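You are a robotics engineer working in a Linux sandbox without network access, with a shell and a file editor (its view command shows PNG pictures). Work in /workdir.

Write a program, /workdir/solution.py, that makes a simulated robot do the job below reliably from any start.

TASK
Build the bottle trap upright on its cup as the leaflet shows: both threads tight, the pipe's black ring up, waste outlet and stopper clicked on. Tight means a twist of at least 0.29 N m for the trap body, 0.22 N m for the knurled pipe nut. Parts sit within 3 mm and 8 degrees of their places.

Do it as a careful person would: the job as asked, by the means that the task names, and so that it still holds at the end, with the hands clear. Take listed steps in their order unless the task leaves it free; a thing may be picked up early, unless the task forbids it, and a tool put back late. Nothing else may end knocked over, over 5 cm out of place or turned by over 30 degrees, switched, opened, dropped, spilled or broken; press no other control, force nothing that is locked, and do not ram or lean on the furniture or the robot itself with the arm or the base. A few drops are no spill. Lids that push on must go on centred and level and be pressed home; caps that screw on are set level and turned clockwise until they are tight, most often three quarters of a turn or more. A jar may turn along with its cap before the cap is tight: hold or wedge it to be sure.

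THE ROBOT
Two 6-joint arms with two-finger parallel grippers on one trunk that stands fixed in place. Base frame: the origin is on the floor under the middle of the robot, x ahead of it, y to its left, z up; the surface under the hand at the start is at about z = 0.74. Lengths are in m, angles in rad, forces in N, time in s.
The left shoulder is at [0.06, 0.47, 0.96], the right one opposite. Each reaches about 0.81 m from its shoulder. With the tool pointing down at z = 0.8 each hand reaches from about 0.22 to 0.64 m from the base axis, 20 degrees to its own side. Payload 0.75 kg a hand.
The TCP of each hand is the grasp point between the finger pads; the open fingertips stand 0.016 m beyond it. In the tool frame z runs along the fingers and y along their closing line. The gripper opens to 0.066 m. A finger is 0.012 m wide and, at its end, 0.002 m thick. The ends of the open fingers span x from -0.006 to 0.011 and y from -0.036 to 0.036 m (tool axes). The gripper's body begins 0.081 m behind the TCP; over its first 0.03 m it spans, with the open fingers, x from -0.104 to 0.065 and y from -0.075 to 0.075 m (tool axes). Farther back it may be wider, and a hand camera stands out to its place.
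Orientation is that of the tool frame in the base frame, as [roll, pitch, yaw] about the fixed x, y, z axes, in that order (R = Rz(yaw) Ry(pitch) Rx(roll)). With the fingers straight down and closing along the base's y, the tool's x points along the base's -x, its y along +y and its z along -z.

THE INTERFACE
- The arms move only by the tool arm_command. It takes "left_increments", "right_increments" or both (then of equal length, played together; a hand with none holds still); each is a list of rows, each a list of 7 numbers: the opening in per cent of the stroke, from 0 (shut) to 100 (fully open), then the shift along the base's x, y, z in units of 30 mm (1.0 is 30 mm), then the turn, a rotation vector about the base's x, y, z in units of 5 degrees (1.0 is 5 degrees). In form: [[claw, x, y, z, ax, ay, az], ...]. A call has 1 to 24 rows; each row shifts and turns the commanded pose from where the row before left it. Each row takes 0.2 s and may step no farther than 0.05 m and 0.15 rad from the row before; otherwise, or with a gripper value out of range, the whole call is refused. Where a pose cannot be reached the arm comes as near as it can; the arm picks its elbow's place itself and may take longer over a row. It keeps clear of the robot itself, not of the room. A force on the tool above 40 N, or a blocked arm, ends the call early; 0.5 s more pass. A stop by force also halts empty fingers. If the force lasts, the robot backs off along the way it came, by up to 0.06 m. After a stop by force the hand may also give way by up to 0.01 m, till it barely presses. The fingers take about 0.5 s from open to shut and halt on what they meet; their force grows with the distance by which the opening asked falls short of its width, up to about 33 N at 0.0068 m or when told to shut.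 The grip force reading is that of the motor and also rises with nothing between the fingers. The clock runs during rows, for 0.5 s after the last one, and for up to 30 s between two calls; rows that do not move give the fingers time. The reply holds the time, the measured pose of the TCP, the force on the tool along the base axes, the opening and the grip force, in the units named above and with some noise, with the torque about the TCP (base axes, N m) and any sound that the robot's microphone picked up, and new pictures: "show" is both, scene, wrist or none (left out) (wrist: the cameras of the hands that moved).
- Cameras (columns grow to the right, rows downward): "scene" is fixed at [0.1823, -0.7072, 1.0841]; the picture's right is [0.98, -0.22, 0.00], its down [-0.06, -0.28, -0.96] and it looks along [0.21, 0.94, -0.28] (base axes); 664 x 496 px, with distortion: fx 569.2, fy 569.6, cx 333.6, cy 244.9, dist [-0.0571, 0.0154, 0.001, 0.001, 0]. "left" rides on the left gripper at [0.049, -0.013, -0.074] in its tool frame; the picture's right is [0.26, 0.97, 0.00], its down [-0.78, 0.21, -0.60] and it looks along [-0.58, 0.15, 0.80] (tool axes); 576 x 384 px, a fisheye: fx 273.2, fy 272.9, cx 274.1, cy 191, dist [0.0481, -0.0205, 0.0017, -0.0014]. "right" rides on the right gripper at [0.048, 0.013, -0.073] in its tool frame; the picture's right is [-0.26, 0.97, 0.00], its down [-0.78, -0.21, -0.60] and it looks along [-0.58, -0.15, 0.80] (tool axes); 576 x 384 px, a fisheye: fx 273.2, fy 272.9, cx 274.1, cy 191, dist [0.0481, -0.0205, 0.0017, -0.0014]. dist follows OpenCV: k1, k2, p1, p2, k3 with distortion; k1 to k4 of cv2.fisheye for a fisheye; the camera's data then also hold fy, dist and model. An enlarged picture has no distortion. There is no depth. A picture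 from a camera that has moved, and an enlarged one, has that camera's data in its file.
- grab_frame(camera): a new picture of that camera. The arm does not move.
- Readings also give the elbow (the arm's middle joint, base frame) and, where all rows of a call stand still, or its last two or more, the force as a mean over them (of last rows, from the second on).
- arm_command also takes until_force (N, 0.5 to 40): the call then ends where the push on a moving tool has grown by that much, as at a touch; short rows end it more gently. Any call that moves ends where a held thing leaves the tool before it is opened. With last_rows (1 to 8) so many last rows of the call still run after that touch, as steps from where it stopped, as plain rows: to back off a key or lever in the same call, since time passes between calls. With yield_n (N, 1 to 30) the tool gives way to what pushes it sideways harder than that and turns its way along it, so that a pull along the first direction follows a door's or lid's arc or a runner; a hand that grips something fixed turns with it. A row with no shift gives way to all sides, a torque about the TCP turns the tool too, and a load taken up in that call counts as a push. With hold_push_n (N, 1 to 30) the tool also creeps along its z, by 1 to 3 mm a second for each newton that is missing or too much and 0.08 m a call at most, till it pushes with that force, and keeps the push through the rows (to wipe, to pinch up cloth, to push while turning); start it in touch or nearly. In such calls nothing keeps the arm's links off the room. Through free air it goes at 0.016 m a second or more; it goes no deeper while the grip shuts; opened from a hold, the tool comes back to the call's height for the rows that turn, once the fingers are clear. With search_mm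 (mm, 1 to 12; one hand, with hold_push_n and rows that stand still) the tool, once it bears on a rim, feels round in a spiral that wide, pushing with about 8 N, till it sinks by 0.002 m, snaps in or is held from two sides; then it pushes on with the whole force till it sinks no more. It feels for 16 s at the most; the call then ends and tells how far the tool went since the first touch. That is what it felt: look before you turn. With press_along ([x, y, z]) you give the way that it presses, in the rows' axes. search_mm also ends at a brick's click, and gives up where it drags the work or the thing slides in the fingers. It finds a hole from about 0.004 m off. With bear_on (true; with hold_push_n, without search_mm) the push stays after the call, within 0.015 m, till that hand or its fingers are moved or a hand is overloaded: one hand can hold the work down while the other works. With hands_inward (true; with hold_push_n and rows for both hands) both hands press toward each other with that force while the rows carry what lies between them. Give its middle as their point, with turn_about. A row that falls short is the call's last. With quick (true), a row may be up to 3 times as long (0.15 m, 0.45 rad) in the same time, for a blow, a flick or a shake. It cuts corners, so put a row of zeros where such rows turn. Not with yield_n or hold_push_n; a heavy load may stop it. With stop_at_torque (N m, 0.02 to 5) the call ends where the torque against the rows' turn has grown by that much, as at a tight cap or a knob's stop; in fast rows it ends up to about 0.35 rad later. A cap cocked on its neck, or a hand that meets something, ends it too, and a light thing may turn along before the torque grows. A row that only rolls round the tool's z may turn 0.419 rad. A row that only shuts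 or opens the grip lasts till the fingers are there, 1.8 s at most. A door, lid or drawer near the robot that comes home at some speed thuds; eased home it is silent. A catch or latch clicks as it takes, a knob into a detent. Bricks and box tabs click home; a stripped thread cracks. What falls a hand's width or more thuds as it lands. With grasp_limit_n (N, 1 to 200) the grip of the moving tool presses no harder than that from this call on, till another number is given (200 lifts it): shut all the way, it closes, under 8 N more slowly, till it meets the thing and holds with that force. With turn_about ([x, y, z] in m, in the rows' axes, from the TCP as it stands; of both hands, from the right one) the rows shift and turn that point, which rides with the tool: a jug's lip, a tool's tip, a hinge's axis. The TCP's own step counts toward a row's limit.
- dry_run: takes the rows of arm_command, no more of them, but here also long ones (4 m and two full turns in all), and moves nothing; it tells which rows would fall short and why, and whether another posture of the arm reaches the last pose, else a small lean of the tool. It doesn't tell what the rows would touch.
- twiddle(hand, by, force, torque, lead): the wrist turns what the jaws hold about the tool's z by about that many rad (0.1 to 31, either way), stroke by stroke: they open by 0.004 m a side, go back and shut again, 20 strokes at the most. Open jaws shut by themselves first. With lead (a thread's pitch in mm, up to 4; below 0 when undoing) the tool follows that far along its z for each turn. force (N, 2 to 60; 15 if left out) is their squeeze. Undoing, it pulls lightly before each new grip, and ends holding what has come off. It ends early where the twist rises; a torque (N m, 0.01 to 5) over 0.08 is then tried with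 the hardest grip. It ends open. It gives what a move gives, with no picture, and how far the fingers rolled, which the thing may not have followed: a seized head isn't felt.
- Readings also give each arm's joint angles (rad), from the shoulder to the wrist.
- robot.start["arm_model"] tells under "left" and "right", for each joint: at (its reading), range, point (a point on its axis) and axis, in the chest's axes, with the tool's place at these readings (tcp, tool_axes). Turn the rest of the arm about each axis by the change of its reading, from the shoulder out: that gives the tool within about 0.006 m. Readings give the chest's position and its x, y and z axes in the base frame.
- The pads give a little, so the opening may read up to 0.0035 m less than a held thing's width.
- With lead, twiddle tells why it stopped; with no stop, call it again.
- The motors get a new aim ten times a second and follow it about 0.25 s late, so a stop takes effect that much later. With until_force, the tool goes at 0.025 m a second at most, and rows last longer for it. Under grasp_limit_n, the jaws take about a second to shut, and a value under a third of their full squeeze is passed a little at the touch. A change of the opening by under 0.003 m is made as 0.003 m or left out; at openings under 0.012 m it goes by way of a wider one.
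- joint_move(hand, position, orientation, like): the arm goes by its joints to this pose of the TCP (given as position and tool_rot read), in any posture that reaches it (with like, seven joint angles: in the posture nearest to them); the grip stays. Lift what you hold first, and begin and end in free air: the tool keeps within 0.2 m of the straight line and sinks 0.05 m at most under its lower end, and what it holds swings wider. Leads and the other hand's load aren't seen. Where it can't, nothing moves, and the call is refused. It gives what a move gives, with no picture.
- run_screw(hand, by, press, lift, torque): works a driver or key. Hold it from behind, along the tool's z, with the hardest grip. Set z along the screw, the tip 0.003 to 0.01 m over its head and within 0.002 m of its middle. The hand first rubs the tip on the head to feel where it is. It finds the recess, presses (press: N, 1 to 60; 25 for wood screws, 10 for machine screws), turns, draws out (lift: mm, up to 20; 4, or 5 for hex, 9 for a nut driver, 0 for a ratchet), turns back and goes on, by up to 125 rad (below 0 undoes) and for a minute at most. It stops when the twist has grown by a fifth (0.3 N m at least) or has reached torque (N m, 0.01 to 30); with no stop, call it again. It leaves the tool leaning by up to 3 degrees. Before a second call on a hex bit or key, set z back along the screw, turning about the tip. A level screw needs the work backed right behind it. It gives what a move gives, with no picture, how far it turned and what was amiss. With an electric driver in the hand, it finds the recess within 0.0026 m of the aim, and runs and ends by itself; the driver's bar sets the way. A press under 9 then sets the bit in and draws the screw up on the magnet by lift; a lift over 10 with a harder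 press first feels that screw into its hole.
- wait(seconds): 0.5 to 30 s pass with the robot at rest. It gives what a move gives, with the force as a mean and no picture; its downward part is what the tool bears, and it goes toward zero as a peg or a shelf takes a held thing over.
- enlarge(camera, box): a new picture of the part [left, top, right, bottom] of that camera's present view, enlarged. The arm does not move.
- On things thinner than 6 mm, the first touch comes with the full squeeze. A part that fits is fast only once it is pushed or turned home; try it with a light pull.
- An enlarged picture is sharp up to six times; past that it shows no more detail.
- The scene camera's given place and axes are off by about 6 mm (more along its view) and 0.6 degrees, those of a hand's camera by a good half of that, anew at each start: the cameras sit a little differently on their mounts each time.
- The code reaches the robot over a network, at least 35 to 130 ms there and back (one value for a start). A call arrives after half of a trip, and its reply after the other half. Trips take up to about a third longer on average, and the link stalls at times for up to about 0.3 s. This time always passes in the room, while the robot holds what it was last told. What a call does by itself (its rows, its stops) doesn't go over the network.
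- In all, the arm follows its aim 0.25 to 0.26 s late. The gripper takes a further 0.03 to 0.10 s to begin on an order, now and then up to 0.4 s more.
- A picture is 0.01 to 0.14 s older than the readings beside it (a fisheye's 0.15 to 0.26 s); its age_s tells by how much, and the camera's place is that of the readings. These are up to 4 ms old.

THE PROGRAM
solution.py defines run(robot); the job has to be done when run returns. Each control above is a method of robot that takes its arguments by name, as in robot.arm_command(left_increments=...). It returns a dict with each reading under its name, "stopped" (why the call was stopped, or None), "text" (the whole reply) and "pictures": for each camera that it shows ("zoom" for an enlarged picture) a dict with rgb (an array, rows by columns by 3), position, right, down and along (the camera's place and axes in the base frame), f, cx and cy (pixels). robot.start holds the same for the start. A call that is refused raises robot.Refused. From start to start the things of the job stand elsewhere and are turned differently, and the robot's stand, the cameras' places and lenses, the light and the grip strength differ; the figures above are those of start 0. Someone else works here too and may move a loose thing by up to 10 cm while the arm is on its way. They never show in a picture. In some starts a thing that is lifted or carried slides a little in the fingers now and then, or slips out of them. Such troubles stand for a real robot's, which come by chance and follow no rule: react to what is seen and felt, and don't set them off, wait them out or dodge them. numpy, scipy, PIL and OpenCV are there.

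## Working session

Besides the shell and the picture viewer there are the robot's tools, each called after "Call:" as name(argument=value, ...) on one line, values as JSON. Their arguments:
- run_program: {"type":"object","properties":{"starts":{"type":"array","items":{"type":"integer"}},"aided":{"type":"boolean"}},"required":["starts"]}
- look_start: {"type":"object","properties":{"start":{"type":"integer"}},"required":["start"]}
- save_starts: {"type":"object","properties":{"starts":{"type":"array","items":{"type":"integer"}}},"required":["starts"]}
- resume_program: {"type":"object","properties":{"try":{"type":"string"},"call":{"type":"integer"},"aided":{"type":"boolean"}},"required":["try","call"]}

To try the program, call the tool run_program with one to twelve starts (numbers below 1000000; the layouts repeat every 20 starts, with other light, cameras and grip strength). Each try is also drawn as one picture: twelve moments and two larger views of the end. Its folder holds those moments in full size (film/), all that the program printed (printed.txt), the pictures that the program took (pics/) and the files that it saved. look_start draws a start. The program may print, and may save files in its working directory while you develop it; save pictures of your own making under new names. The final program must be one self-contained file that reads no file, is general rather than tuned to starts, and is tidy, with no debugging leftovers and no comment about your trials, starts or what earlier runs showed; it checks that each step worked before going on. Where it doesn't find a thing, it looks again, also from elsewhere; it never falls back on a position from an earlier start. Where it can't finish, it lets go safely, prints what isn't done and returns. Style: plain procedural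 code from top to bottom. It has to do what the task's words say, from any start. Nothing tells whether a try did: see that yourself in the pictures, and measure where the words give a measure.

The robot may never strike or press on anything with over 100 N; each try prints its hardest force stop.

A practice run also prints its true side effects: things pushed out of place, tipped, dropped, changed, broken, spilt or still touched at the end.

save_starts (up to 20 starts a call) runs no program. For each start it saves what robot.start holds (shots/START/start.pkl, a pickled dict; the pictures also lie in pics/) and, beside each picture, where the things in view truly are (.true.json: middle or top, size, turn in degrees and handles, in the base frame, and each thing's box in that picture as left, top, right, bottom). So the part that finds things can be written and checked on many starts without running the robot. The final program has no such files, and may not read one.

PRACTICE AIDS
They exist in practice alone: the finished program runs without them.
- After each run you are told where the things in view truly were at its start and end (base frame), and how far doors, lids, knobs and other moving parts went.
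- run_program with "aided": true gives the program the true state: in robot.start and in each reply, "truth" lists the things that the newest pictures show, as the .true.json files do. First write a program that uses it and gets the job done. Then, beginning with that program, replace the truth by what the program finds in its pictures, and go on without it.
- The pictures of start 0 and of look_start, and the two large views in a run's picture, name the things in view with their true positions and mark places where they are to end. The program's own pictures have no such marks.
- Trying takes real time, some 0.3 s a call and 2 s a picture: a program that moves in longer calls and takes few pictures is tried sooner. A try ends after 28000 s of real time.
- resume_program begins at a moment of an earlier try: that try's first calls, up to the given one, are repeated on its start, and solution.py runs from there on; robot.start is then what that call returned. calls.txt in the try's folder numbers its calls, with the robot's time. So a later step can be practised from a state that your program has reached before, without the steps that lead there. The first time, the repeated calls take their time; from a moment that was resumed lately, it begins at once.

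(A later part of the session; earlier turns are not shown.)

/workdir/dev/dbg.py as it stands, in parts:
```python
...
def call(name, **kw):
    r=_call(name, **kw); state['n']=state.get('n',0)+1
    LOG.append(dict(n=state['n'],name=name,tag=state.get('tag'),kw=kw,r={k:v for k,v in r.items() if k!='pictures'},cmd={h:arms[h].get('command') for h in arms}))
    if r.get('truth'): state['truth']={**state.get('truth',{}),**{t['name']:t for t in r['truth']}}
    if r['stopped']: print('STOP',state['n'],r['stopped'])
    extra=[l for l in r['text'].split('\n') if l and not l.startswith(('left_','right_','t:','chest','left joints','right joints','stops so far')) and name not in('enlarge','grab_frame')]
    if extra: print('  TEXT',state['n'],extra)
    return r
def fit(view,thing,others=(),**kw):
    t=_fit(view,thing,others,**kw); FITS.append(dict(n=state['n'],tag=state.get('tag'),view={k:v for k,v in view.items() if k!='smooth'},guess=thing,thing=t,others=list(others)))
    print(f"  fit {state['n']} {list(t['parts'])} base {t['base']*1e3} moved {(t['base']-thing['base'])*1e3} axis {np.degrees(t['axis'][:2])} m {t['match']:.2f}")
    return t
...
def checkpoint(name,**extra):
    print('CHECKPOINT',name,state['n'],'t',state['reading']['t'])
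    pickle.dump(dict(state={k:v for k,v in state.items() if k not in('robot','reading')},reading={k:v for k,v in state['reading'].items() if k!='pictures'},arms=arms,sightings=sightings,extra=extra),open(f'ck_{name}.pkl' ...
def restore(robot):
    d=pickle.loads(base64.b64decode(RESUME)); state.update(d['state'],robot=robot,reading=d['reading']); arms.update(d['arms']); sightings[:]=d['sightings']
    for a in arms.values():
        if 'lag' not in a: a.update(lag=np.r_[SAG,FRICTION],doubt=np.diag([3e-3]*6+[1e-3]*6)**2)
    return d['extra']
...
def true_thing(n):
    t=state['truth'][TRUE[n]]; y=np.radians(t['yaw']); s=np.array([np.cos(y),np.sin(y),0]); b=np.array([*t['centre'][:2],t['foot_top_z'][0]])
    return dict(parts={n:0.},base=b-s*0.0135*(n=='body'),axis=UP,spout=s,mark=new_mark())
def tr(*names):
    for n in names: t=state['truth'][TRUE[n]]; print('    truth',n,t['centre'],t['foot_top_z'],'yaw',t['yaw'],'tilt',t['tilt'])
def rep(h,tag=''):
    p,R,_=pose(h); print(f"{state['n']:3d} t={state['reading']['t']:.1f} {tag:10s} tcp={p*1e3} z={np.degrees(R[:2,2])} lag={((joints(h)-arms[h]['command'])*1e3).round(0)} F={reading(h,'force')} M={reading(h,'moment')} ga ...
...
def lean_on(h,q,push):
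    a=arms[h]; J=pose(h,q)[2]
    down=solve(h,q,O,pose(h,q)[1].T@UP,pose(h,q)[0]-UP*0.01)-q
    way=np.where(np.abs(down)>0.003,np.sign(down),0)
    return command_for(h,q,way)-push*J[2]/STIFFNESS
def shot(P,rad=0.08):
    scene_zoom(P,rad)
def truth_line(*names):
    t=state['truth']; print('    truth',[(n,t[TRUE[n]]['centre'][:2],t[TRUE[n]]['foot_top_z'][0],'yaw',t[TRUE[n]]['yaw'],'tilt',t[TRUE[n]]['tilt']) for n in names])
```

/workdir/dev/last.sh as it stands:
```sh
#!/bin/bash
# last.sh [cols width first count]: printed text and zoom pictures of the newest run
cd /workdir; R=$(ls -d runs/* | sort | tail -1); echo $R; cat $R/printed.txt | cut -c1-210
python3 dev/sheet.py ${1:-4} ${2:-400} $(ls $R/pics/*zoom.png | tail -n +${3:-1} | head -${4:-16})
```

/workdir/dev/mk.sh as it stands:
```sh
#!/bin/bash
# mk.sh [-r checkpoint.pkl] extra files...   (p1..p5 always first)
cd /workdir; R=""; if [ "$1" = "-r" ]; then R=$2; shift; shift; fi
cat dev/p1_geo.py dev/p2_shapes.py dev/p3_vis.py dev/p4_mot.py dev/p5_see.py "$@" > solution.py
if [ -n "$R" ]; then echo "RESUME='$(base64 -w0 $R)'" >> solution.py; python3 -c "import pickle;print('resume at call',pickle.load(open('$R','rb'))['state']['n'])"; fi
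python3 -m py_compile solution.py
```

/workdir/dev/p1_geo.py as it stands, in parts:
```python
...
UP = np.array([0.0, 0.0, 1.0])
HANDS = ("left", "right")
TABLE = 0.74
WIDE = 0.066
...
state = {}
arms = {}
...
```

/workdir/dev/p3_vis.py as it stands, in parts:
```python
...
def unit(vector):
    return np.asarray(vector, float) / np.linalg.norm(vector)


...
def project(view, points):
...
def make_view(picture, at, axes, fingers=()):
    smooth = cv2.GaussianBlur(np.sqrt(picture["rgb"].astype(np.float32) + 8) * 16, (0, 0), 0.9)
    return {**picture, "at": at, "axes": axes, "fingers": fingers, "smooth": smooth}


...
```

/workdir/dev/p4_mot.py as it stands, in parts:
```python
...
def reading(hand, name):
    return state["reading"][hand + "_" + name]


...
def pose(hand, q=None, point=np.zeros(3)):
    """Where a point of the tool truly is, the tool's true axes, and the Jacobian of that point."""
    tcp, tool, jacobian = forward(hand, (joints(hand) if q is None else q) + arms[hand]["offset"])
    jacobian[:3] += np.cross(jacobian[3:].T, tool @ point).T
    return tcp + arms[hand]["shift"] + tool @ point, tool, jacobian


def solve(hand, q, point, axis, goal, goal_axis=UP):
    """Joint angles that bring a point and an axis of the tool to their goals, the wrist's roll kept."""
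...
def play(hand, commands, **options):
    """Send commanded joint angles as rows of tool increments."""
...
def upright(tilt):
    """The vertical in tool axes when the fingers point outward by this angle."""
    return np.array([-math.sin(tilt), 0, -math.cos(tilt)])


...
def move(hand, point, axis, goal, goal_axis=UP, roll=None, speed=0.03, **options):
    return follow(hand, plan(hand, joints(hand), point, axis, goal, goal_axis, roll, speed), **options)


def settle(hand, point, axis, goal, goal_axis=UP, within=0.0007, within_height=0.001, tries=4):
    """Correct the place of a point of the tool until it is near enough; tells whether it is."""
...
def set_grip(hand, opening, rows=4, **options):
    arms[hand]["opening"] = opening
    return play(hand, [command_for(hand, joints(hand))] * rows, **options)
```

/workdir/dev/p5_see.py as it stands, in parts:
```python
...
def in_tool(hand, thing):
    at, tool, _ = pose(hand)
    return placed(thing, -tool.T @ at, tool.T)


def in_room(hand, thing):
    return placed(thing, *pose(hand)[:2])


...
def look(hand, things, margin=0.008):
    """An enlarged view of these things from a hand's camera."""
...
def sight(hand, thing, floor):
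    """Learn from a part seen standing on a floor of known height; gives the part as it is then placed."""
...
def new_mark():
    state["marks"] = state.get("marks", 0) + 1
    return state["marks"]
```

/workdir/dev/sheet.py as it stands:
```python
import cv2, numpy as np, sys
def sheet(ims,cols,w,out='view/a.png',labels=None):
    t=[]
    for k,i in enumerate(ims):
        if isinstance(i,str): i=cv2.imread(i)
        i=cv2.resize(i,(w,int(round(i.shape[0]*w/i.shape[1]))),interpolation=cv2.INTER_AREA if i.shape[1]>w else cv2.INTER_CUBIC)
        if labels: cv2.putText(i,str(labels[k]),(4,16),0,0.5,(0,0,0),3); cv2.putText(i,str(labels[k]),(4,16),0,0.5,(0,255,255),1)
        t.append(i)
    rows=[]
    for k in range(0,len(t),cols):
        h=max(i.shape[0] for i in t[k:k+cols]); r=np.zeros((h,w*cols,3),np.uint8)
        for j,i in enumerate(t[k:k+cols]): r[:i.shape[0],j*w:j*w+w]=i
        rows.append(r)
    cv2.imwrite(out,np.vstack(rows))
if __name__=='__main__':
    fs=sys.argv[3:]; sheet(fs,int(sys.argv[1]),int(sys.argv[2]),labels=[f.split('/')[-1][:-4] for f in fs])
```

View /workdir/view/a.png

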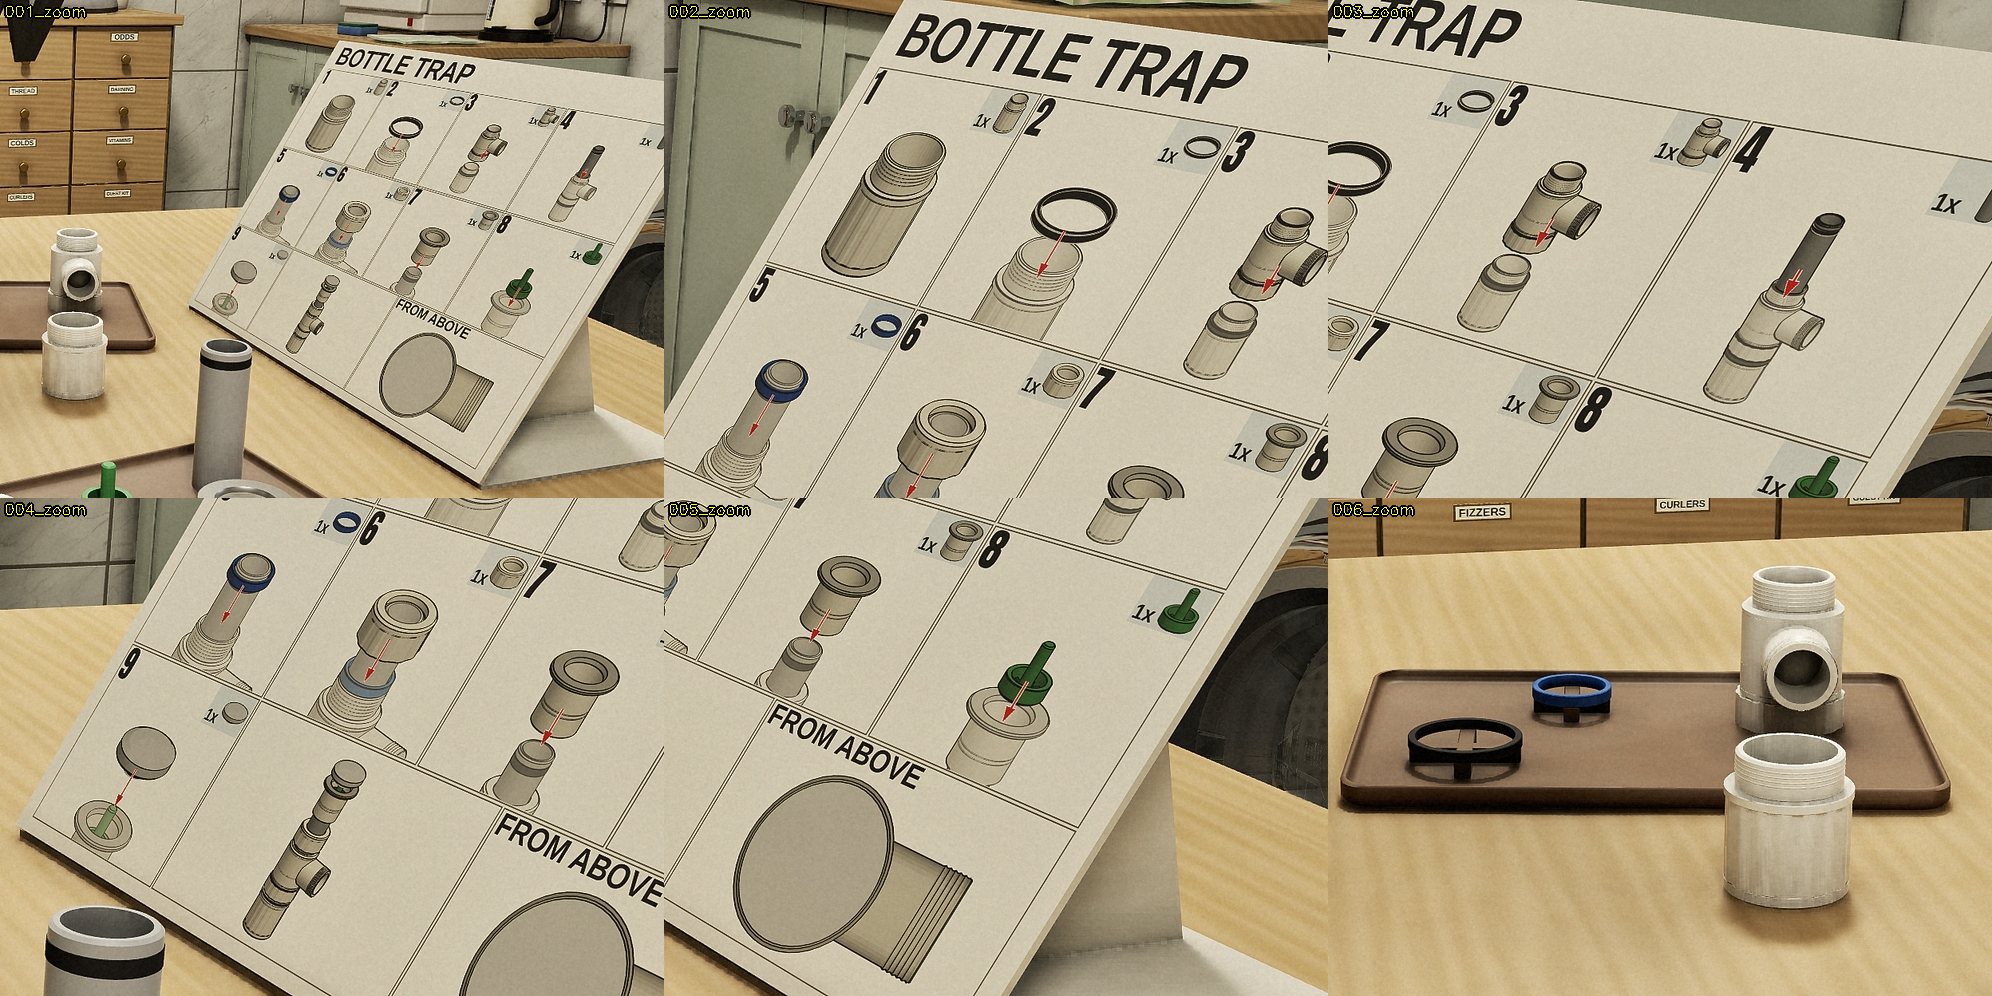

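```bash
cd /workdir; cat > dev/x1.py <<'EOF'
def backward(h,at,tilt):
    out=unit(np.r_[(at-arms[h]['points'][0])[:2],0]); return -out*math.sin(tilt)+UP*math.cos(tilt)
def xpick(h,name,tilt,G,z,others=(),lift=0.03,backs=(0.12,0.05)):
    th=true_thing(name); floor=th['base'][2]; back=backward(h,th['base'],tilt)
    for k,d in enumerate(backs):
        move(h,G,upright(tilt),th['base']+UP*z+back*d,roll=0)
        f=fit(look(h,[th],0.02),th,span=0.025 if k==0 else 0.01,depth=0.015)
        if f['match']>0.5: th=sight(h,f,floor); print('  offsets',np.degrees(arms[h]['offset']),arms[h]['shift']*1e3,th['base']*1e3)
    move(h,G,upright(tilt),th['base']+UP*z,speed=0.012); print('settled',settle(h,G,upright(tilt),th['base']+UP*z),(pose(h,None,G)[0]-th['base'])*1e3)
    set_grip(h,0,5); rep(h,'gripped'); th=fit(look(h,[th]),th,span=0.005,depth=0.005); held=in_tool(h,th); tr(name)
    move(h,held['base'],upright(tilt),th['base']+UP*lift,speed=0.02); rep(h,'lifted')
    s=in_room(h,held); held=in_tool(h,fit(look(h,[s]),s,span=0.005,depth=0.005)); print('held',held['base']*1e3,np.degrees(np.cross(held['axis'],upright(tilt)))); tr(name)
    return held
def xover(h,held,st,heights,first_span=0.015):
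    name=list(held['parts'])[0]
    for k,up in enumerate(heights):
        goal=st['base']+st['axis']*up
        move(h,held['base'],held['axis'],goal,speed=0.025 if k==0 else 0.008)
        if k==len(heights)-1: print('settled',settle(h,held['base'],held['axis'],goal))
        rep(h,f'over {up}')
        s=in_room(h,held); top={'parts':{n:z for n,z in list(st['parts'].items())[-1:]},'base':st['base'],'axis':st['axis']}
        v=look(h,[s,top]); s=fit(v,s,[st],span=0.004,depth=0.004); c=fit(v,st,[s],span=first_span if k==0 else 0.005,depth=first_span if k==0 else 0.005)
        if s['match']>0.5: held=in_tool(h,s)
        if c['match']>0.5: st=c
        print('  rel',(s['base']-st['base']-st['axis']*up)*1e3); truth_line('cup',name)
    return held,st
def xdown(h,held,st,heights):
    name=list(held['parts'])[0]
    for up in heights:
        r=move(h,held['base'],held['axis'],st['base']+st['axis']*up,speed=0.005,learn=False); rep(h,f'down {up}'); print('  rel',(in_room(h,held)['base']-st['base']-st['axis']*up)*1e3)
        shot(st['base']+UP*0.12,0.09); truth_line('cup',name)
        if r['stopped']: break
def retreat(h,d,speed=0.015):
    at,tool,_=pose(h); move(h,O,tool.T@UP,at-tool[:,2]*d,speed=speed)
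def park(h):
    move(h,O,upright(0),np.array([0.3,0.36 if h=='left' else -0.36,1.03]),roll=0)
EOF
cat > dev/e15.py <<'EOF'
def main(robot):
    ex=restore(robot); h='left'; g='right'; st,body,q=ex['st'],ex['body'],ex['q']; a=arms[h]
    c=lean_on(h,q,4)
    for k in range(1,5):
        r=play(h,[c+np.r_[0,0,0,0,0,a['spin']*k*0.04]]*4); rep(h,f'step {k}')
    play(h,[c+np.r_[0,0,0,0,0,a['spin']*0.10]]*2); rep(h,'eased')
    set_grip(h,WIDE); retreat(h,0.08); set_grip(g,WIDE); retreat(g,0.08); park(h)
    st=fit(look(g,[st]),st); truth_line('cup','body')
    checkpoint('tight',st=st,body=body)
    T=math.radians(45); G=np.array([0.0034,0,0.010])
    at=pose(g)[0]; move(g,O,upright(T),np.r_[at[:2],0.95])
    held=xpick(g,'pipe',T,G,0.080)
    s=in_room(g,held); move(g,held['base'],held['axis'],np.r_[s['base'][:2],0.895])
    checkpoint('pipeheld',st=st,body=body,held=held)
    held,st=xover(g,held,st,(0.150,0.131))
    checkpoint('pipeover',st=st,body=body,held=held)
    xdown(g,held,st,(0.115,0.100,0.088,0.076,0.064))
    set_grip(g,WIDE); retreat(g,0.08); shot(st['base']+UP*0.12,0.09); truth_line('cup','body','pipe'); look(g,[st],0.03)
    checkpoint('pipein',st=st,body=body)
EOF
dev/mk.sh -r runs/018_start0/ck_held.pkl dev/dbg.py dev/x1.py dev/e15.py
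```

```text
resume at call 201
```

Call:
resume_program(try="018_start0", call=201, aided=true)

```text
start 0: the program ran to its end; ended at 353 s after 42 calls; force stops 0; side effects: none; picture: runs/019_start0/film.png
truly, at the start (base frame, m): trap cup middle [0.449, 0.11, 0.77], turned -66.0 degrees; cup seal middle [0.343, 0.283, 0.755], turned -103.0 degrees; inlet pipe middle [0.486, -0.089, 0.795], turned -78.0 degrees; pipe washer middle [0.409, 0.35, 0.756], turned -103.0 degrees; hair sieve middle [0.403, -0.108, 0.762], turned -78.0 degrees; trap body middle [0.51, 0.297, 0.783], turned -103.0 degrees; knurled pipe nut middle [0.32, -0.126, 0.755], turned -78.0 degrees; waste outlet middle [0.46, -0.182, 0.765], turned -78.0 degrees; mushroom stopper middle [0.368, -0.203, 0.755], turned -78.0 degrees; brown waste tray middle [0.407, -0.148, 0.745], turned -78.0 degrees; brown trap tray middle [0.434, 0.303, 0.746], turned -103.0 degrees; bottle trap leaflet middle [0.741, 0.095, 0.873], turned -85.0 degrees
truly, at the end (base frame, m): trap cup middle [0.454, 0.108, 0.77], turned 128.0 degrees; cup seal middle [0.454, 0.109, 0.788], turned 81.0 degrees; inlet pipe middle [0.454, 0.109, 0.859], turned -62.0 degrees; pipe washer middle [0.409, 0.35, 0.756], turned -103.0 degrees; hair sieve middle [0.403, -0.108, 0.762], turned -78.0 degrees; trap body middle [0.459, 0.122, 0.828], turned 70.0 degrees; knurled pipe nut middle [0.32, -0.126, 0.755], turned -78.0 degrees; waste outlet middle [0.46, -0.182, 0.765], turned -78.0 degrees; mushroom stopper middle [0.368, -0.203, 0.755], turned -78.0 degrees; brown waste tray middle [0.407, -0.148, 0.745], turned -78.0 degrees; brown trap tray middle [0.434, 0.303, 0.746], turned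 -103.0 degrees; bottle trap leaflet middle [0.741, 0.095, 0.873], turned -85.0 degrees
xis [0.83 1.56] m 0.57
  rel [-3.41 -2.96  1.58]
    truth [('cup', [0.452, 0.11], 0.74, 'yaw', 130.0, 'tilt', 0), ('pipe', [0.452, 0.11], 0.886, 'yaw', -61.0, 'tilt', 0)]
settled True
228 t=335.0 over 0.131 tcp=[463.66 100.45 955.77] z=[23.16 34.08] lag=[ 3. 13. -6. -6.  9.  4.] F=[1.8, 2.0, 3.1] M=[-0.2, 0.05, 0.0] gap=0.03 grip=33.5
  fit 229 ['pipe'] base [466.4  103.82 865.59] moved [-0.08 -0.06 -0.01] axis [-0.02  0.22] m 0.86
  fit 229 ['cup', 'seal', 'body'] base [466.08  97.55 736.48] moved [ 1.18 -2.73  1.67] axis [-0.33  2.45] m 0.55
  rel [ 1.08  0.68 -1.77]
    truth [('cup', [0.452, 0.111], 0.74, 'yaw', 130.0, 'tilt', 0), ('pipe', [0.454, 0.113], 0.866, 'yaw', -61.0, 'tilt', 1)]
CHECKPOINT pipeover 229 t 335.0
230 t=337.4 down 0.115 tcp=[463.66  99.65 955.76] z=[23.72 34.96] lag=[  1.  30. -10.  -4.   6.  -1.] F=[5.1, 6.2, 2.6] M=[-0.07, 0.04, -0.01] gap=0.03 grip=32.9
  rel [ 2.34  2.54 14.35]
    truth [('cup', [0.452, 0.111], 0.74, 'yaw', 131.0, 'tilt', 1), ('pipe', [0.455, 0.113], 0.865, 'yaw', -61.0, 'tilt', 2)]
232 t=340.2 down 0.1   tcp=[466.7  100.89 947.52] z=[24.43 35.61] lag=[  0.  -9. -12.  -9. -11.  10.] F=[0.5, 1.3, 10.5] M=[-0.04, -0.01, -0.04] gap=0.03 grip=32.6
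  rel [ 6.41  6.31 21.29]
    truth [('cup', [0.455, 0.114], 0.74, 'yaw', 130.0, 'tilt', 5), ('pipe', [0.458, 0.116], 0.856, 'yaw', -62.0, 'tilt', 6)]
234 t=343.4 down 0.088 tcp=[466.08 103.55 946.59] z=[24.85 36.41] lag=[  0. -21. -14.  -1. -21.   7.] F=[2.4, 2.6, 17.2] M=[-0.21, 0.16, 0.02] gap=0.03 grip=32.3
  rel [ 6.74 11.42 32.59]
    truth [('cup', [0.456, 0.116], 0.739, 'yaw', 130.0, 'tilt', 5), ('pipe', [0.458, 0.118], 0.856, 'yaw', -62.0, 'tilt', 6)]
236 t=347.3 down 0.076 tcp=[462.73  96.78 901.12] z=[23.49 34.17] lag=[ 4. 11.  5. -3. -3.  6.] F=[-1.0, -1.0, 0.2] M=[0.03, -0.04, 0.02] gap=0.03 grip=33.2
  rel [ 0.1  -0.12 -1.44]
    truth [('cup', [0.453, 0.108], 0.74, 'yaw', 128.0, 'tilt', 0), ('pipe', [0.453, 0.108], 0.811, 'yaw', -62.0, 'tilt', 1)]
238 t=349.1 down 0.064 tcp=[463.7   97.22 898.39] z=[23.67 34.56] lag=[ 1.  1. -3. -1.  3.  2.] F=[-0.9, -2.7, 6.3] M=[-0.15, 0.11, 0.05] gap=0.03 grip=32.7
  rel [1.29 1.82 7.88]
    truth [('cup', [0.454, 0.109], 0.74, 'yaw', 128.0, 'tilt', 0), ('pipe', [0.454, 0.109], 0.809, 'yaw', -62.0, 'tilt', 0)]
    truth [('cup', [0.454, 0.108], 0.74, 'yaw', 128.0, 'tilt', 0), ('body', [0.459, 0.122], 0.79, 'yaw', 70.0, 'tilt', 0), ('pipe', [0.454, 0.109], 0.809, 'yaw', -62.0, 'tilt', 0)]
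CHECKPOINT pipein 243 t 353.1
```

```bash
cd /workdir; dev/last.sh 4 450 1 16 | head -90
```

```text
runs/019_start0
202 t=293.4 step 1     tcp=[459.59 128.51 874.18] z=[-0.12 -0.14] lag=[ -5.   3.   9.   1. -15.  13.] F=[-2.9, 1.7, 5.8] M=[-0.05, -0.34, 0.16] gap=0.0387 grip=32.8
203 t=294.8 step 2     tcp=[459.71 128.72 874.31] z=[-0.13 -0.12] lag=[ -5.   3.   8.   1. -14.  32.] F=[-2.2, 2.5, 7.2] M=[0.03, -0.12, 0.3] gap=0.0387 grip=32.2
204 t=296.2 step 3     tcp=[460.1  128.98 874.17] z=[-0.15 -0.12] lag=[ -6.   4.   7.   1. -14.  40.] F=[-2.9, 2.4, 7.0] M=[-0.02, -0.14, 0.36] gap=0.0387 grip=32.5
205 t=297.5 step 4     tcp=[459.9  129.06 874.13] z=[-0.26 -0.13] lag=[ -6.   4.   7.   2. -12.  51.] F=[-3.2, 2.3, 6.7] M=[-0.03, -0.19, 0.45] gap=0.0387 grip=31.9
206 t=298.5 eased      tcp=[459.98 129.08 874.12] z=[-0.26 -0.15] lag=[ -7.   4.   7.   3. -12. -10.] F=[-0.1, -0.2, 9.4] M=[0.08, -0.05, 0.03] gap=0.0387 grip=32.0
  fit 212 ['cup', 'seal', 'body'] base [464.92 101.63 740.19] moved [-0.09  0.83 -0.05] axis [-0.01 -0.23] m 0.61
    truth [('cup', [0.452, 0.11], 0.74, 'yaw', 130.0, 'tilt', 0), ('body', [0.456, 0.124], 0.79, 'yaw', 73.0, 'tilt', 0)]
CHECKPOINT tight 212 t 310.4
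  fit 215 ['pipe'] base [493.96 -99.67 745.25] moved [  7.96 -10.67   0.25] axis [0.36 0.35] m 0.80
  offsets [ 0.   -0.07 -0.05 -3.   -0.44 -5.04] [ 0.   -0.   -0.12] [494.29 -99.32 745.18]
  fit 217 ['pipe'] base [494.88 -97.93 745.78] moved [0.58 1.39 0.6 ] axis [0.45 0.13] m 0.83
  offsets [ 0.   -0.01  0.02 -3.08 -0.66 -5.  ] [ 0.   0.  -0.1] [495.16 -97.85 745.44]
settled True [ 0.44 -0.22 80.47]
221 t=325.0 gripped    tcp=[ 491.94 -100.46  835.85] z=[30.91 26.48] lag=[  2.  20.   6.  18.   2. -15.] F=[2.3, 1.4, 0.2] M=[-0.12, 0.1, 0.07] gap=0.03 grip=32.6
  fit 222 ['pipe'] base [493.92 -97.58 745.68] moved [-1.24  0.27  0.24] axis [ 0.97 -0.09] m 0.82
    truth pipe [0.486, -0.089, 0.795] [0.745, 0.846] yaw -78.0 tilt 1
223 t=326.8 lifted     tcp=[ 492.62 -100.78  866.  ] z=[30.87 26.51] lag=[ -0.  33.  18. -20.  -6.  21.] F=[0.1, -0.3, -3.5] M=[0.05, -0.12, -0.01] gap=0.03 grip=33.1
  fit 224 ['pipe'] base [494.66 -98.12 775.84] moved [-0.1   0.03  0.02] axis [0.92 0.05] m 0.81
held [61.72  0.79 65.81] [ 0.44 -0.98 -0.44]
    truth pipe [0.487, -0.089, 0.826] [0.775, 0.876] yaw -77.0 tilt 0
CHECKPOINT pipeheld 225 t 329.1
226 t=332.7 over 0.15  tcp=[461.53  98.44 976.52] z=[22.83 33.89] lag=[-1. 13. 11. -2.  2.  4.] F=[-5.5, -8.4, -1.6] M=[0.1, -0.07, 0.01] gap=0.03 grip=33.0
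  fit 227 ['pipe'] base [463.67 101.4  886.32] moved [-0.02 -0.01 -0.06] axis [0.37 0.45] m 0.85
  fit 227 ['cup', 'seal', 'body'] base [464.9  100.27 734.81] moved [-0.02 -1.36 -5.38] axis [0.83 1.56] m 0.57
  rel [-3.41 -2.96  1.58]
    truth [('cup', [0.452, 0.11], 0.74, 'yaw', 130.0, 'tilt', 0), ('pipe', [0.452, 0.11], 0.886, 'yaw', -61.0, 'tilt', 0)]
settled True
228 t=335.0 over 0.131 tcp=[463.66 100.45 955.77] z=[23.16 34.08] lag=[ 3. 13. -6. -6.  9.  4.] F=[1.8, 2.0, 3.1] M=[-0.2, 0.05, 0.0] gap=0.03 grip=33.5
  fit 229 ['pipe'] base [466.4  103.82 865.59] moved [-0.08 -0.06 -0.01] axis [-0.02  0.22] m 0.86
  fit 229 ['cup', 'seal', 'body'] base [466.08  97.55 736.48] moved [ 1.18 -2.73  1.67] axis [-0.33  2.45] m 0.55
  rel [ 1.08  0.68 -1.77]
    truth [('cup', [0.452, 0.111], 0.74, 'yaw', 130.0, 'tilt', 0), ('pipe', [0.454, 0.113], 0.866, 'yaw', -61.0, 'tilt', 1)]
CHECKPOINT pipeover 229 t 335.0
230 t=337.4 down 0.115 tcp=[463.66  99.65 955.76] z=[23.72 34.96] lag=[  1.  30. -10.  -4.   6.  -1.] F=[5.1, 6.2, 2.6] M=[-0.07, 0.04, -0.01] gap=0.03 grip=32.9
  rel [ 2.34  2.54 14.35]
    truth [('cup', [0.452, 0.111], 0.74, 'yaw', 131.0, 'tilt', 1), ('pipe', [0.455, 0.113], 0.865, 'yaw', -61.0, 'tilt', 2)]
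232 t=340.2 down 0.1   tcp=[466.7  100.89 947.52] z=[24.43 35.61] lag=[  0.  -9. -12.  -9. -11.  10.] F=[0.5, 1.3, 10.5] M=[-0.04, -0.01, -0.04] gap=0.03 grip=32.6
  rel [ 6.41  6.31 21.29]
    truth [('cup', [0.455, 0.114], 0.74, 'yaw', 130.0, 'tilt', 5), ('pipe', [0.458, 0.116], 0.856, 'yaw', -62.0, 'tilt', 6)]
234 t=343.4 down 0.088 tcp=[466.08 103.55 946.59] z=[24.85 36.41] lag=[  0. -21. -14.  -1. -21.   7.] F=[2.4, 2.6, 17.2] M=[-0.21, 0.16, 0.02] gap=0.03 grip=32.3
  rel [ 6.74 11.42 32.59]
    truth [('cup', [0.456, 0.116], 0.739, 'yaw', 130.0, 'tilt', 5), ('pipe', [0.458, 0.118], 0.856, 'yaw', -62.0, 'tilt', 6)]
236 t=347.3 down 0.076 tcp=[462.73  96.78 901.12] z=[23.49 34.17] lag=[ 4. 11.  5. -3. -3.  6.] F=[-1.0, -1.0, 0.2] M=[0.03, -0.04, 0.02] gap=0.03 grip=33.2
  rel [ 0.1  -0.12 -1.44]
    truth [('cup', [0.453, 0.108], 0.74, 'yaw', 128.0, 'tilt', 0), ('pipe', [0.453, 0.108], 0.811, 'yaw', -62.0, 'tilt', 1)]
238 t=349.1 down 0.064 tcp=[463.7   97.22 898.39] z=[23.67 34.56] lag=[ 1.  1. -3. -1.  3.  2.] F=[-0.9, -2.7, 6.3] M=[-0.15, 0.11, 0.05] gap=0.03 grip=32.7
  rel [1.29 1.82 7.88]
    truth [('cup', [0.454, 0.109], 0.74, 'yaw', 128.0, 'tilt', 0), ('pipe', [0.454, 0.109], 0.809, 'yaw', -62.0, 'tilt', 0)]
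    truth [('cup', [0.454, 0.108], 0.74, 'yaw', 128.0, 'tilt', 0), ('body', [0.459, 0.122], 0.79, 'yaw', 70.0, 'tilt', 0), ('pipe', [0.454, 0.109], 0.809, 'yaw', -62.0, 'tilt', 0)]
CHECKPOINT pipein 243 t 353.1
```

View /workdir/view/a.png

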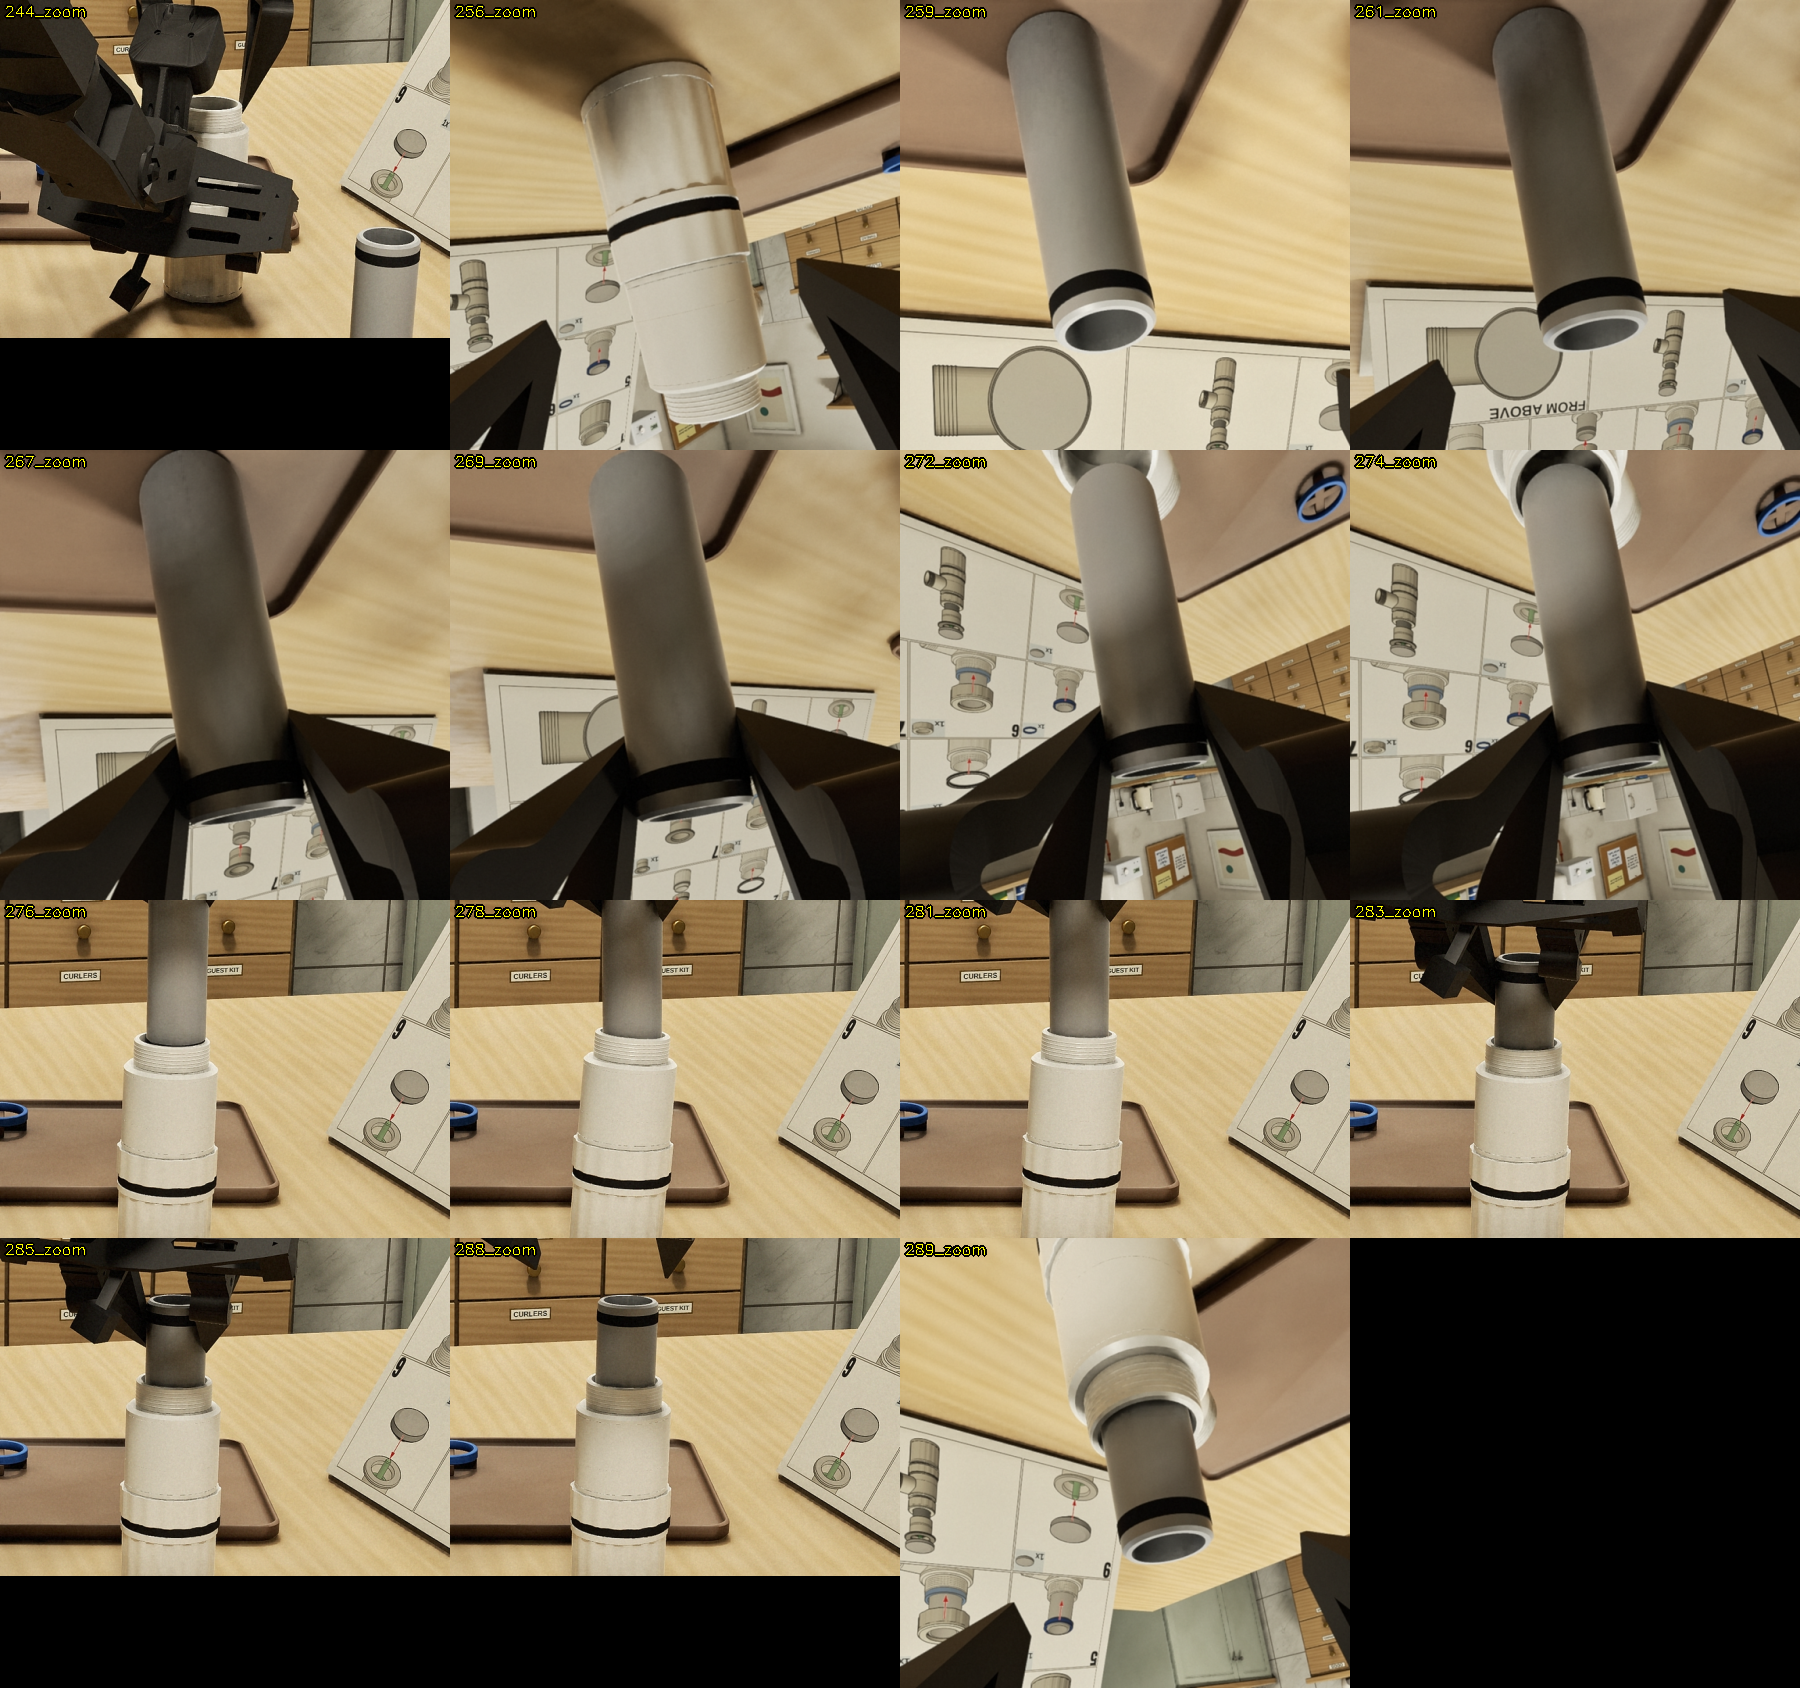

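```bash
cd /workdir
cat > dev/x2.py <<'EOF'
def other(h): return HANDS[1-HANDS.index(h)]
def outward(h,at): return unit(np.r_[(at-arms[h]['points'][0])[:2],0])
def view_of(hand, picture):
    fingers=[]
    for h in HANDS:
        at,tool,_=pose(h); fingers+=[(at + side * tool[:, 1] * reading(h, "finger_gap") / 2, tool * [1, side, 1]) for side in (-1, 1)]
    at,tool,_=pose(hand)
    return make_view(picture, at + tool @ arms[hand]["eye"], tool @ arms[hand]["eye_axes"], fingers)
hand_view=view_of
def look_at(hand,centre,radius):
    at, tool, _ = pose(hand)
    lens = {**state["lenses"][hand], "at": at + tool @ arms[hand]["eye"], "axes": tool @ arms[hand]["eye_axes"]}
    half=int(np.clip(lens['f']*math.atan(radius/np.linalg.norm(centre-lens['at'])),40,150))
    u, v = np.clip(project(lens,centre), half, [576 - half, 384 - half]).astype(int).tolist()
    return hand_view(hand, call("enlarge", camera=hand, box=[u - half, v - half, u + half, v + half])["pictures"]["zoom"])
def watch(h,mouth):
    t=0.5 if h=='left' else 0.75
    move(h,O,upright(t),mouth-outward(h,mouth)*0.125,roll=0)
def measure(h,held,st,mouth,span=0.005):
    info=np.zeros((3,3)); tot=np.zeros(3); s0=in_room(h,held)
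    for e in (h,other(h)):
        v=look_at(e,(s0['base']+st['base']+UP*mouth)/2,0.05)
        s=fit(v,s0,[st],span=span,depth=0.004,lean=0.02); c=fit(v,st,[s],span=span,depth=0.004,lean=0.02)
        err=s['base']-c['base']-c['axis']*mouth; ray=unit(s['base']-v['at']); w=np.eye(3)-0.97*np.outer(ray,ray)
        print('   ',e,'err',err*1e3,'ray',ray)
        if min(s['match'],c['match'])>0.45: info+=w; tot+=w@err
        if e==h and s['match']>0.5: held=in_tool(h,s)
    err=np.linalg.solve(info,tot); print('    => err',err*1e3,' dead reckoning',(s0['base']-st['base']-UP*mouth)*1e3)
    return held,err
def xplace(h,held,st,mouth,gaps=(0.015,0.004)):
    name=list(held['parts'])[0]; goal=st['base']+UP*mouth
    for k,gap in enumerate(gaps):
        move(h,held['base'],held['axis'],goal+UP*gap,speed=0.025 if k==0 else 0.008)
        if k: print('settled',settle(h,held['base'],held['axis'],goal+UP*gap))
        held,err=measure(h,held,st,mouth,0.008 if k==0 else 0.004); goal=in_room(h,held)['base']-err; truth_line('cup',name)
    print('settled',settle(h,held['base'],held['axis'],goal+UP*gaps[-1],within=0.0005))
    return held,goal
def xsink(h,held,goal,depths):
    name=list(held['parts'])[0]
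    for d in depths:
        r=move(h,held['base'],held['axis'],goal-UP*d,speed=0.004,learn=False); rep(h,f'down {d}'); e=in_room(h,held)['base']-goal+UP*d; print('  rel',e*1e3)
        look_at(other(h),goal-UP*d,0.05); truth_line('cup',name)
        if r['stopped'] or e[2]>0.004: break
def resight(st,span=0.012):
    st={**st,'mark':new_mark()}
    for e in HANDS:
        f=fit(look(e,[st],span),st,span=span,depth=0.012)
        if f['match']>0.5: st=sight(e,f,TABLE); st['axis']=UP; st['base'][2]=TABLE; print('  offsets',e,np.degrees(arms[e]['offset']),arms[e]['shift']*1e3,st['base']*1e3)
    return st
EOF
cat > dev/e16.py <<'EOF'
def main(robot):
    ex=restore(robot); h='left'; g='right'; st,body=ex['st'],ex['body']; st['parts']['pipe']=0.069
    watch(g,st['base']+UP*0.15); st=sight(g,fit(look(g,[st]),st),TABLE)
    stl={**st,'base':np.r_[body['base'][:2],TABLE]}
    watch(h,stl['base']+UP*0.15); stl=sight(h,fit(look(h,[stl]),stl),TABLE); print(stl['base']*1e3,[np.degrees(arms[e]['offset']) for e in HANDS])
    st=resight(stl); truth_line('cup','pipe')
    th=true_thing('washer'); P=np.array([0.0034,0,0.016]); W=np.array([0.0034,-0.01855,0.016])
    for up in (0.08,0.04):
        move(h,P,upright(0),th['base']+UP*up,roll=0); th=sight(h,fit(look(h,[th],0.02),th,span=0.025),0.753)
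    arms[h]['opening']=0.016
    move(h,W,upright(0),th['base']+UP*0.018,speed=0.015); th=sight(h,fit(look(h,[th]),th),0.753)
    move(h,W,upright(0),th['base']+UP*0.0025,speed=0.008); print('  err',(pose(h,None,W)[0]-th['base'])*1e3)
    set_grip(h,0,5); rep(h,'grip'); held=in_tool(h,fit(look(h,[th]),th))
    move(h,held['base'],upright(0),np.r_[th['base'][:2],0.93],speed=0.02); rep(h,'lifted')
    s=in_room(h,held); held=in_tool(h,fit(look(h,[s]),s)); print('held',held['base']*1e3,np.degrees(held['axis'][:2])); tr('washer')
    checkpoint('washerheld',st=st,held=held)
    held,goal=xplace(h,held,st,0.169); xsink(h,held,goal,(0.001,))
    set_grip(h,0.016,4); look_at(g,goal,0.05); retreat(h,0.03); arms[h]['opening']=WIDE; truth_line('cup','pipe','washer'); look(g,[st])
    st['parts']['washer']=0.126
    watch(h,st['base']+UP*0.169); st=resight(st)
    checkpoint('washeron',st=st)
    T=math.radians(45); G=np.array([0.0034,0,0.010])
    held=xpick(g,'nut',T,G,0.012)
    s=in_room(g,held); move(g,held['base'],held['axis'],np.r_[s['base'][:2],0.93])
    checkpoint('nutheld',st=st,held=held)
    held,goal=xplace(g,held,st,0.169); xsink(g,held,goal,(0.012,0.022,0.036,0.046))
    set_grip(g,WIDE); retreat(g,0.10); look(h,[st]); look(g,[st]); truth_line('cup','pipe','washer','nut')
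    checkpoint('nuton',st=st)
EOF
dev/mk.sh -r runs/019_start0/ck_pipein.pkl dev/dbg.py dev/x1.py dev/x2.py dev/e16.py
```

```text
resume at call 243
```

Call:
resume_program(try="019_start0", call=243, aided=true)

```text
start 0: the program ran to its end; ended at 440 s after 72 calls; force stops 0; side effects: none; picture: runs/020_start0/film.png
truly, at the start (base frame, m): trap cup middle [0.449, 0.11, 0.77], turned -66.0 degrees; cup seal middle [0.343, 0.283, 0.755], turned -103.0 degrees; inlet pipe middle [0.486, -0.089, 0.795], turned -78.0 degrees; pipe washer middle [0.409, 0.35, 0.756], turned -103.0 degrees; hair sieve middle [0.403, -0.108, 0.762], turned -78.0 degrees; trap body middle [0.51, 0.297, 0.783], turned -103.0 degrees; knurled pipe nut middle [0.32, -0.126, 0.755], turned -78.0 degrees; waste outlet middle [0.46, -0.182, 0.765], turned -78.0 degrees; mushroom stopper middle [0.368, -0.203, 0.755], turned -78.0 degrees; brown waste tray middle [0.407, -0.148, 0.745], turned -78.0 degrees; brown trap tray middle [0.434, 0.303, 0.746], turned -103.0 degrees; bottle trap leaflet middle [0.741, 0.095, 0.873], turned -85.0 degrees
truly, at the end (base frame, m): trap cup middle [0.456, 0.107, 0.77], turned 127.0 degrees; cup seal middle [0.456, 0.108, 0.788], turned 80.0 degrees; inlet pipe middle [0.456, 0.107, 0.859], turned -61.0 degrees; hair sieve middle [0.403, -0.108, 0.762], turned -78.0 degrees; trap body middle [0.461, 0.121, 0.828], turned 69.0 degrees; knurled pipe nut middle [0.456, 0.107, 0.872], turned -76.0 degrees; waste outlet middle [0.46, -0.182, 0.765], turned -78.0 degrees; mushroom stopper middle [0.368, -0.203, 0.755], turned -78.0 degrees; brown trap tray middle [0.434, 0.303, 0.746], turned -103.0 degrees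; brown waste tray middle [0.407, -0.148, 0.745], turned -78.0 degrees; bottle trap leaflet middle [0.741, 0.095, 0.873], turned -85.0 degrees
.62 -0.14]
    => err [-0.87  0.62 13.39]  dead reckoning [-1.33  0.64 13.63]
    truth [('cup', [0.454, 0.108], 0.74, 'yaw', 128.0, 'tilt', 0), ('nut', [0.453, 0.109], 0.922, 'yaw', -77.0, 'tilt', 0)]
settled True
  fit 302 ['nut'] base [450.05 110.72 912.35] moved [ 0.08  0.04 -0.01] axis [-0.13  0.09] m 0.84
  fit 302 ['cup', 'seal', 'body', 'pipe', 'washer'] base [451.82 107.66 740.8 ] moved [ 1.19 -3.28  0.8 ] axis [-0.78  0.7 ] m 0.59
    right err [0.54 0.98 2.57] ray [ 0.63  0.69 -0.36]
  fit 303 ['nut'] base [448.59 111.69 912.18] moved [-1.38  1.02 -0.18] axis [-0.42 -0.13] m 0.77
  fit 303 ['cup', 'seal', 'body', 'pipe', 'washer'] base [449.71 111.93 740.29] moved [-0.91  0.98  0.29] axis [-0.28  0.01] m 0.83
    left err [-0.31 -0.27  2.89] ray [ 0.76 -0.62 -0.18]
    => err [-0.44 -0.07  3.01]  dead reckoning [-0.66 -0.27  3.36]
    truth [('cup', [0.454, 0.108], 0.74, 'yaw', 128.0, 'tilt', 0), ('nut', [0.454, 0.109], 0.912, 'yaw', -77.0, 'tilt', 0)]
settled True
304 t=429.5 down 0.012 tcp=[447.27 106.59 916.69] z=[22.68 33.55] lag=[ 2. 12. -2.  2.  4. -2.] F=[1.2, 1.5, 2.3] M=[-0.13, 0.04, 0.05] gap=0.0486 grip=33.0
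  rel [-0.23  0.41 -0.87]
    truth [('cup', [0.454, 0.108], 0.74, 'yaw', 128.0, 'tilt', 0), ('nut', [0.454, 0.109], 0.896, 'yaw', -77.0, 'tilt', 0)]
306 t=431.4 down 0.022 tcp=[446.75 105.58 905.97] z=[22.62 33.39] lag=[ 3. 10.  3. -3.  6.  6.] F=[1.5, 2.4, 1.7] M=[-0.18, 0.09, 0.0] gap=0.0486 grip=32.4
  rel [-0.72 -0.73 -1.61]
    truth [('cup', [0.454, 0.108], 0.74, 'yaw', 128.0, 'tilt', 0), ('nut', [0.453, 0.108], 0.885, 'yaw', -76.0, 'tilt', 0)]
308 t=433.5 down 0.036 tcp=[446.52 106.83 892.15] z=[22.27 33.53] lag=[ 3. 15. -8.  0. 14. -1.] F=[-0.3, 0.1, 1.2] M=[-0.16, 0.02, -0.03] gap=0.0486 grip=33.1
  rel [-1.07  0.56 -1.44]
    truth [('cup', [0.454, 0.108], 0.74, 'yaw', 128.0, 'tilt', 0), ('nut', [0.453, 0.109], 0.871, 'yaw', -76.0, 'tilt', 0)]
310 t=435.3 down 0.046 tcp=[449.1  105.63 882.57] z=[22.3  33.52] lag=[  0.  16. -11.   4.  16.  -4.] F=[-0.1, -0.5, 1.9] M=[-0.16, 0.06, 0.02] gap=0.0486 grip=33.1
  rel [ 1.58 -0.68 -1.03]
    truth [('cup', [0.456, 0.107], 0.74, 'yaw', 127.0, 'tilt', 0), ('nut', [0.456, 0.108], 0.862, 'yaw', -76.0, 'tilt', 0)]
    truth [('cup', [0.456, 0.107], 0.74, 'yaw', 127.0, 'tilt', 0), ('pipe', [0.456, 0.107], 0.809, 'yaw', -61.0, 'tilt', 0), ('washer', [0.456, 0.107], 0.866, 'yaw', -125.0, 'tilt', 0), ('nut', [0.456, 0.107], 0.862, 'yaw', -76.0, 'tilt', 0)]
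CHECKPOINT nuton 315 t 439.9
```

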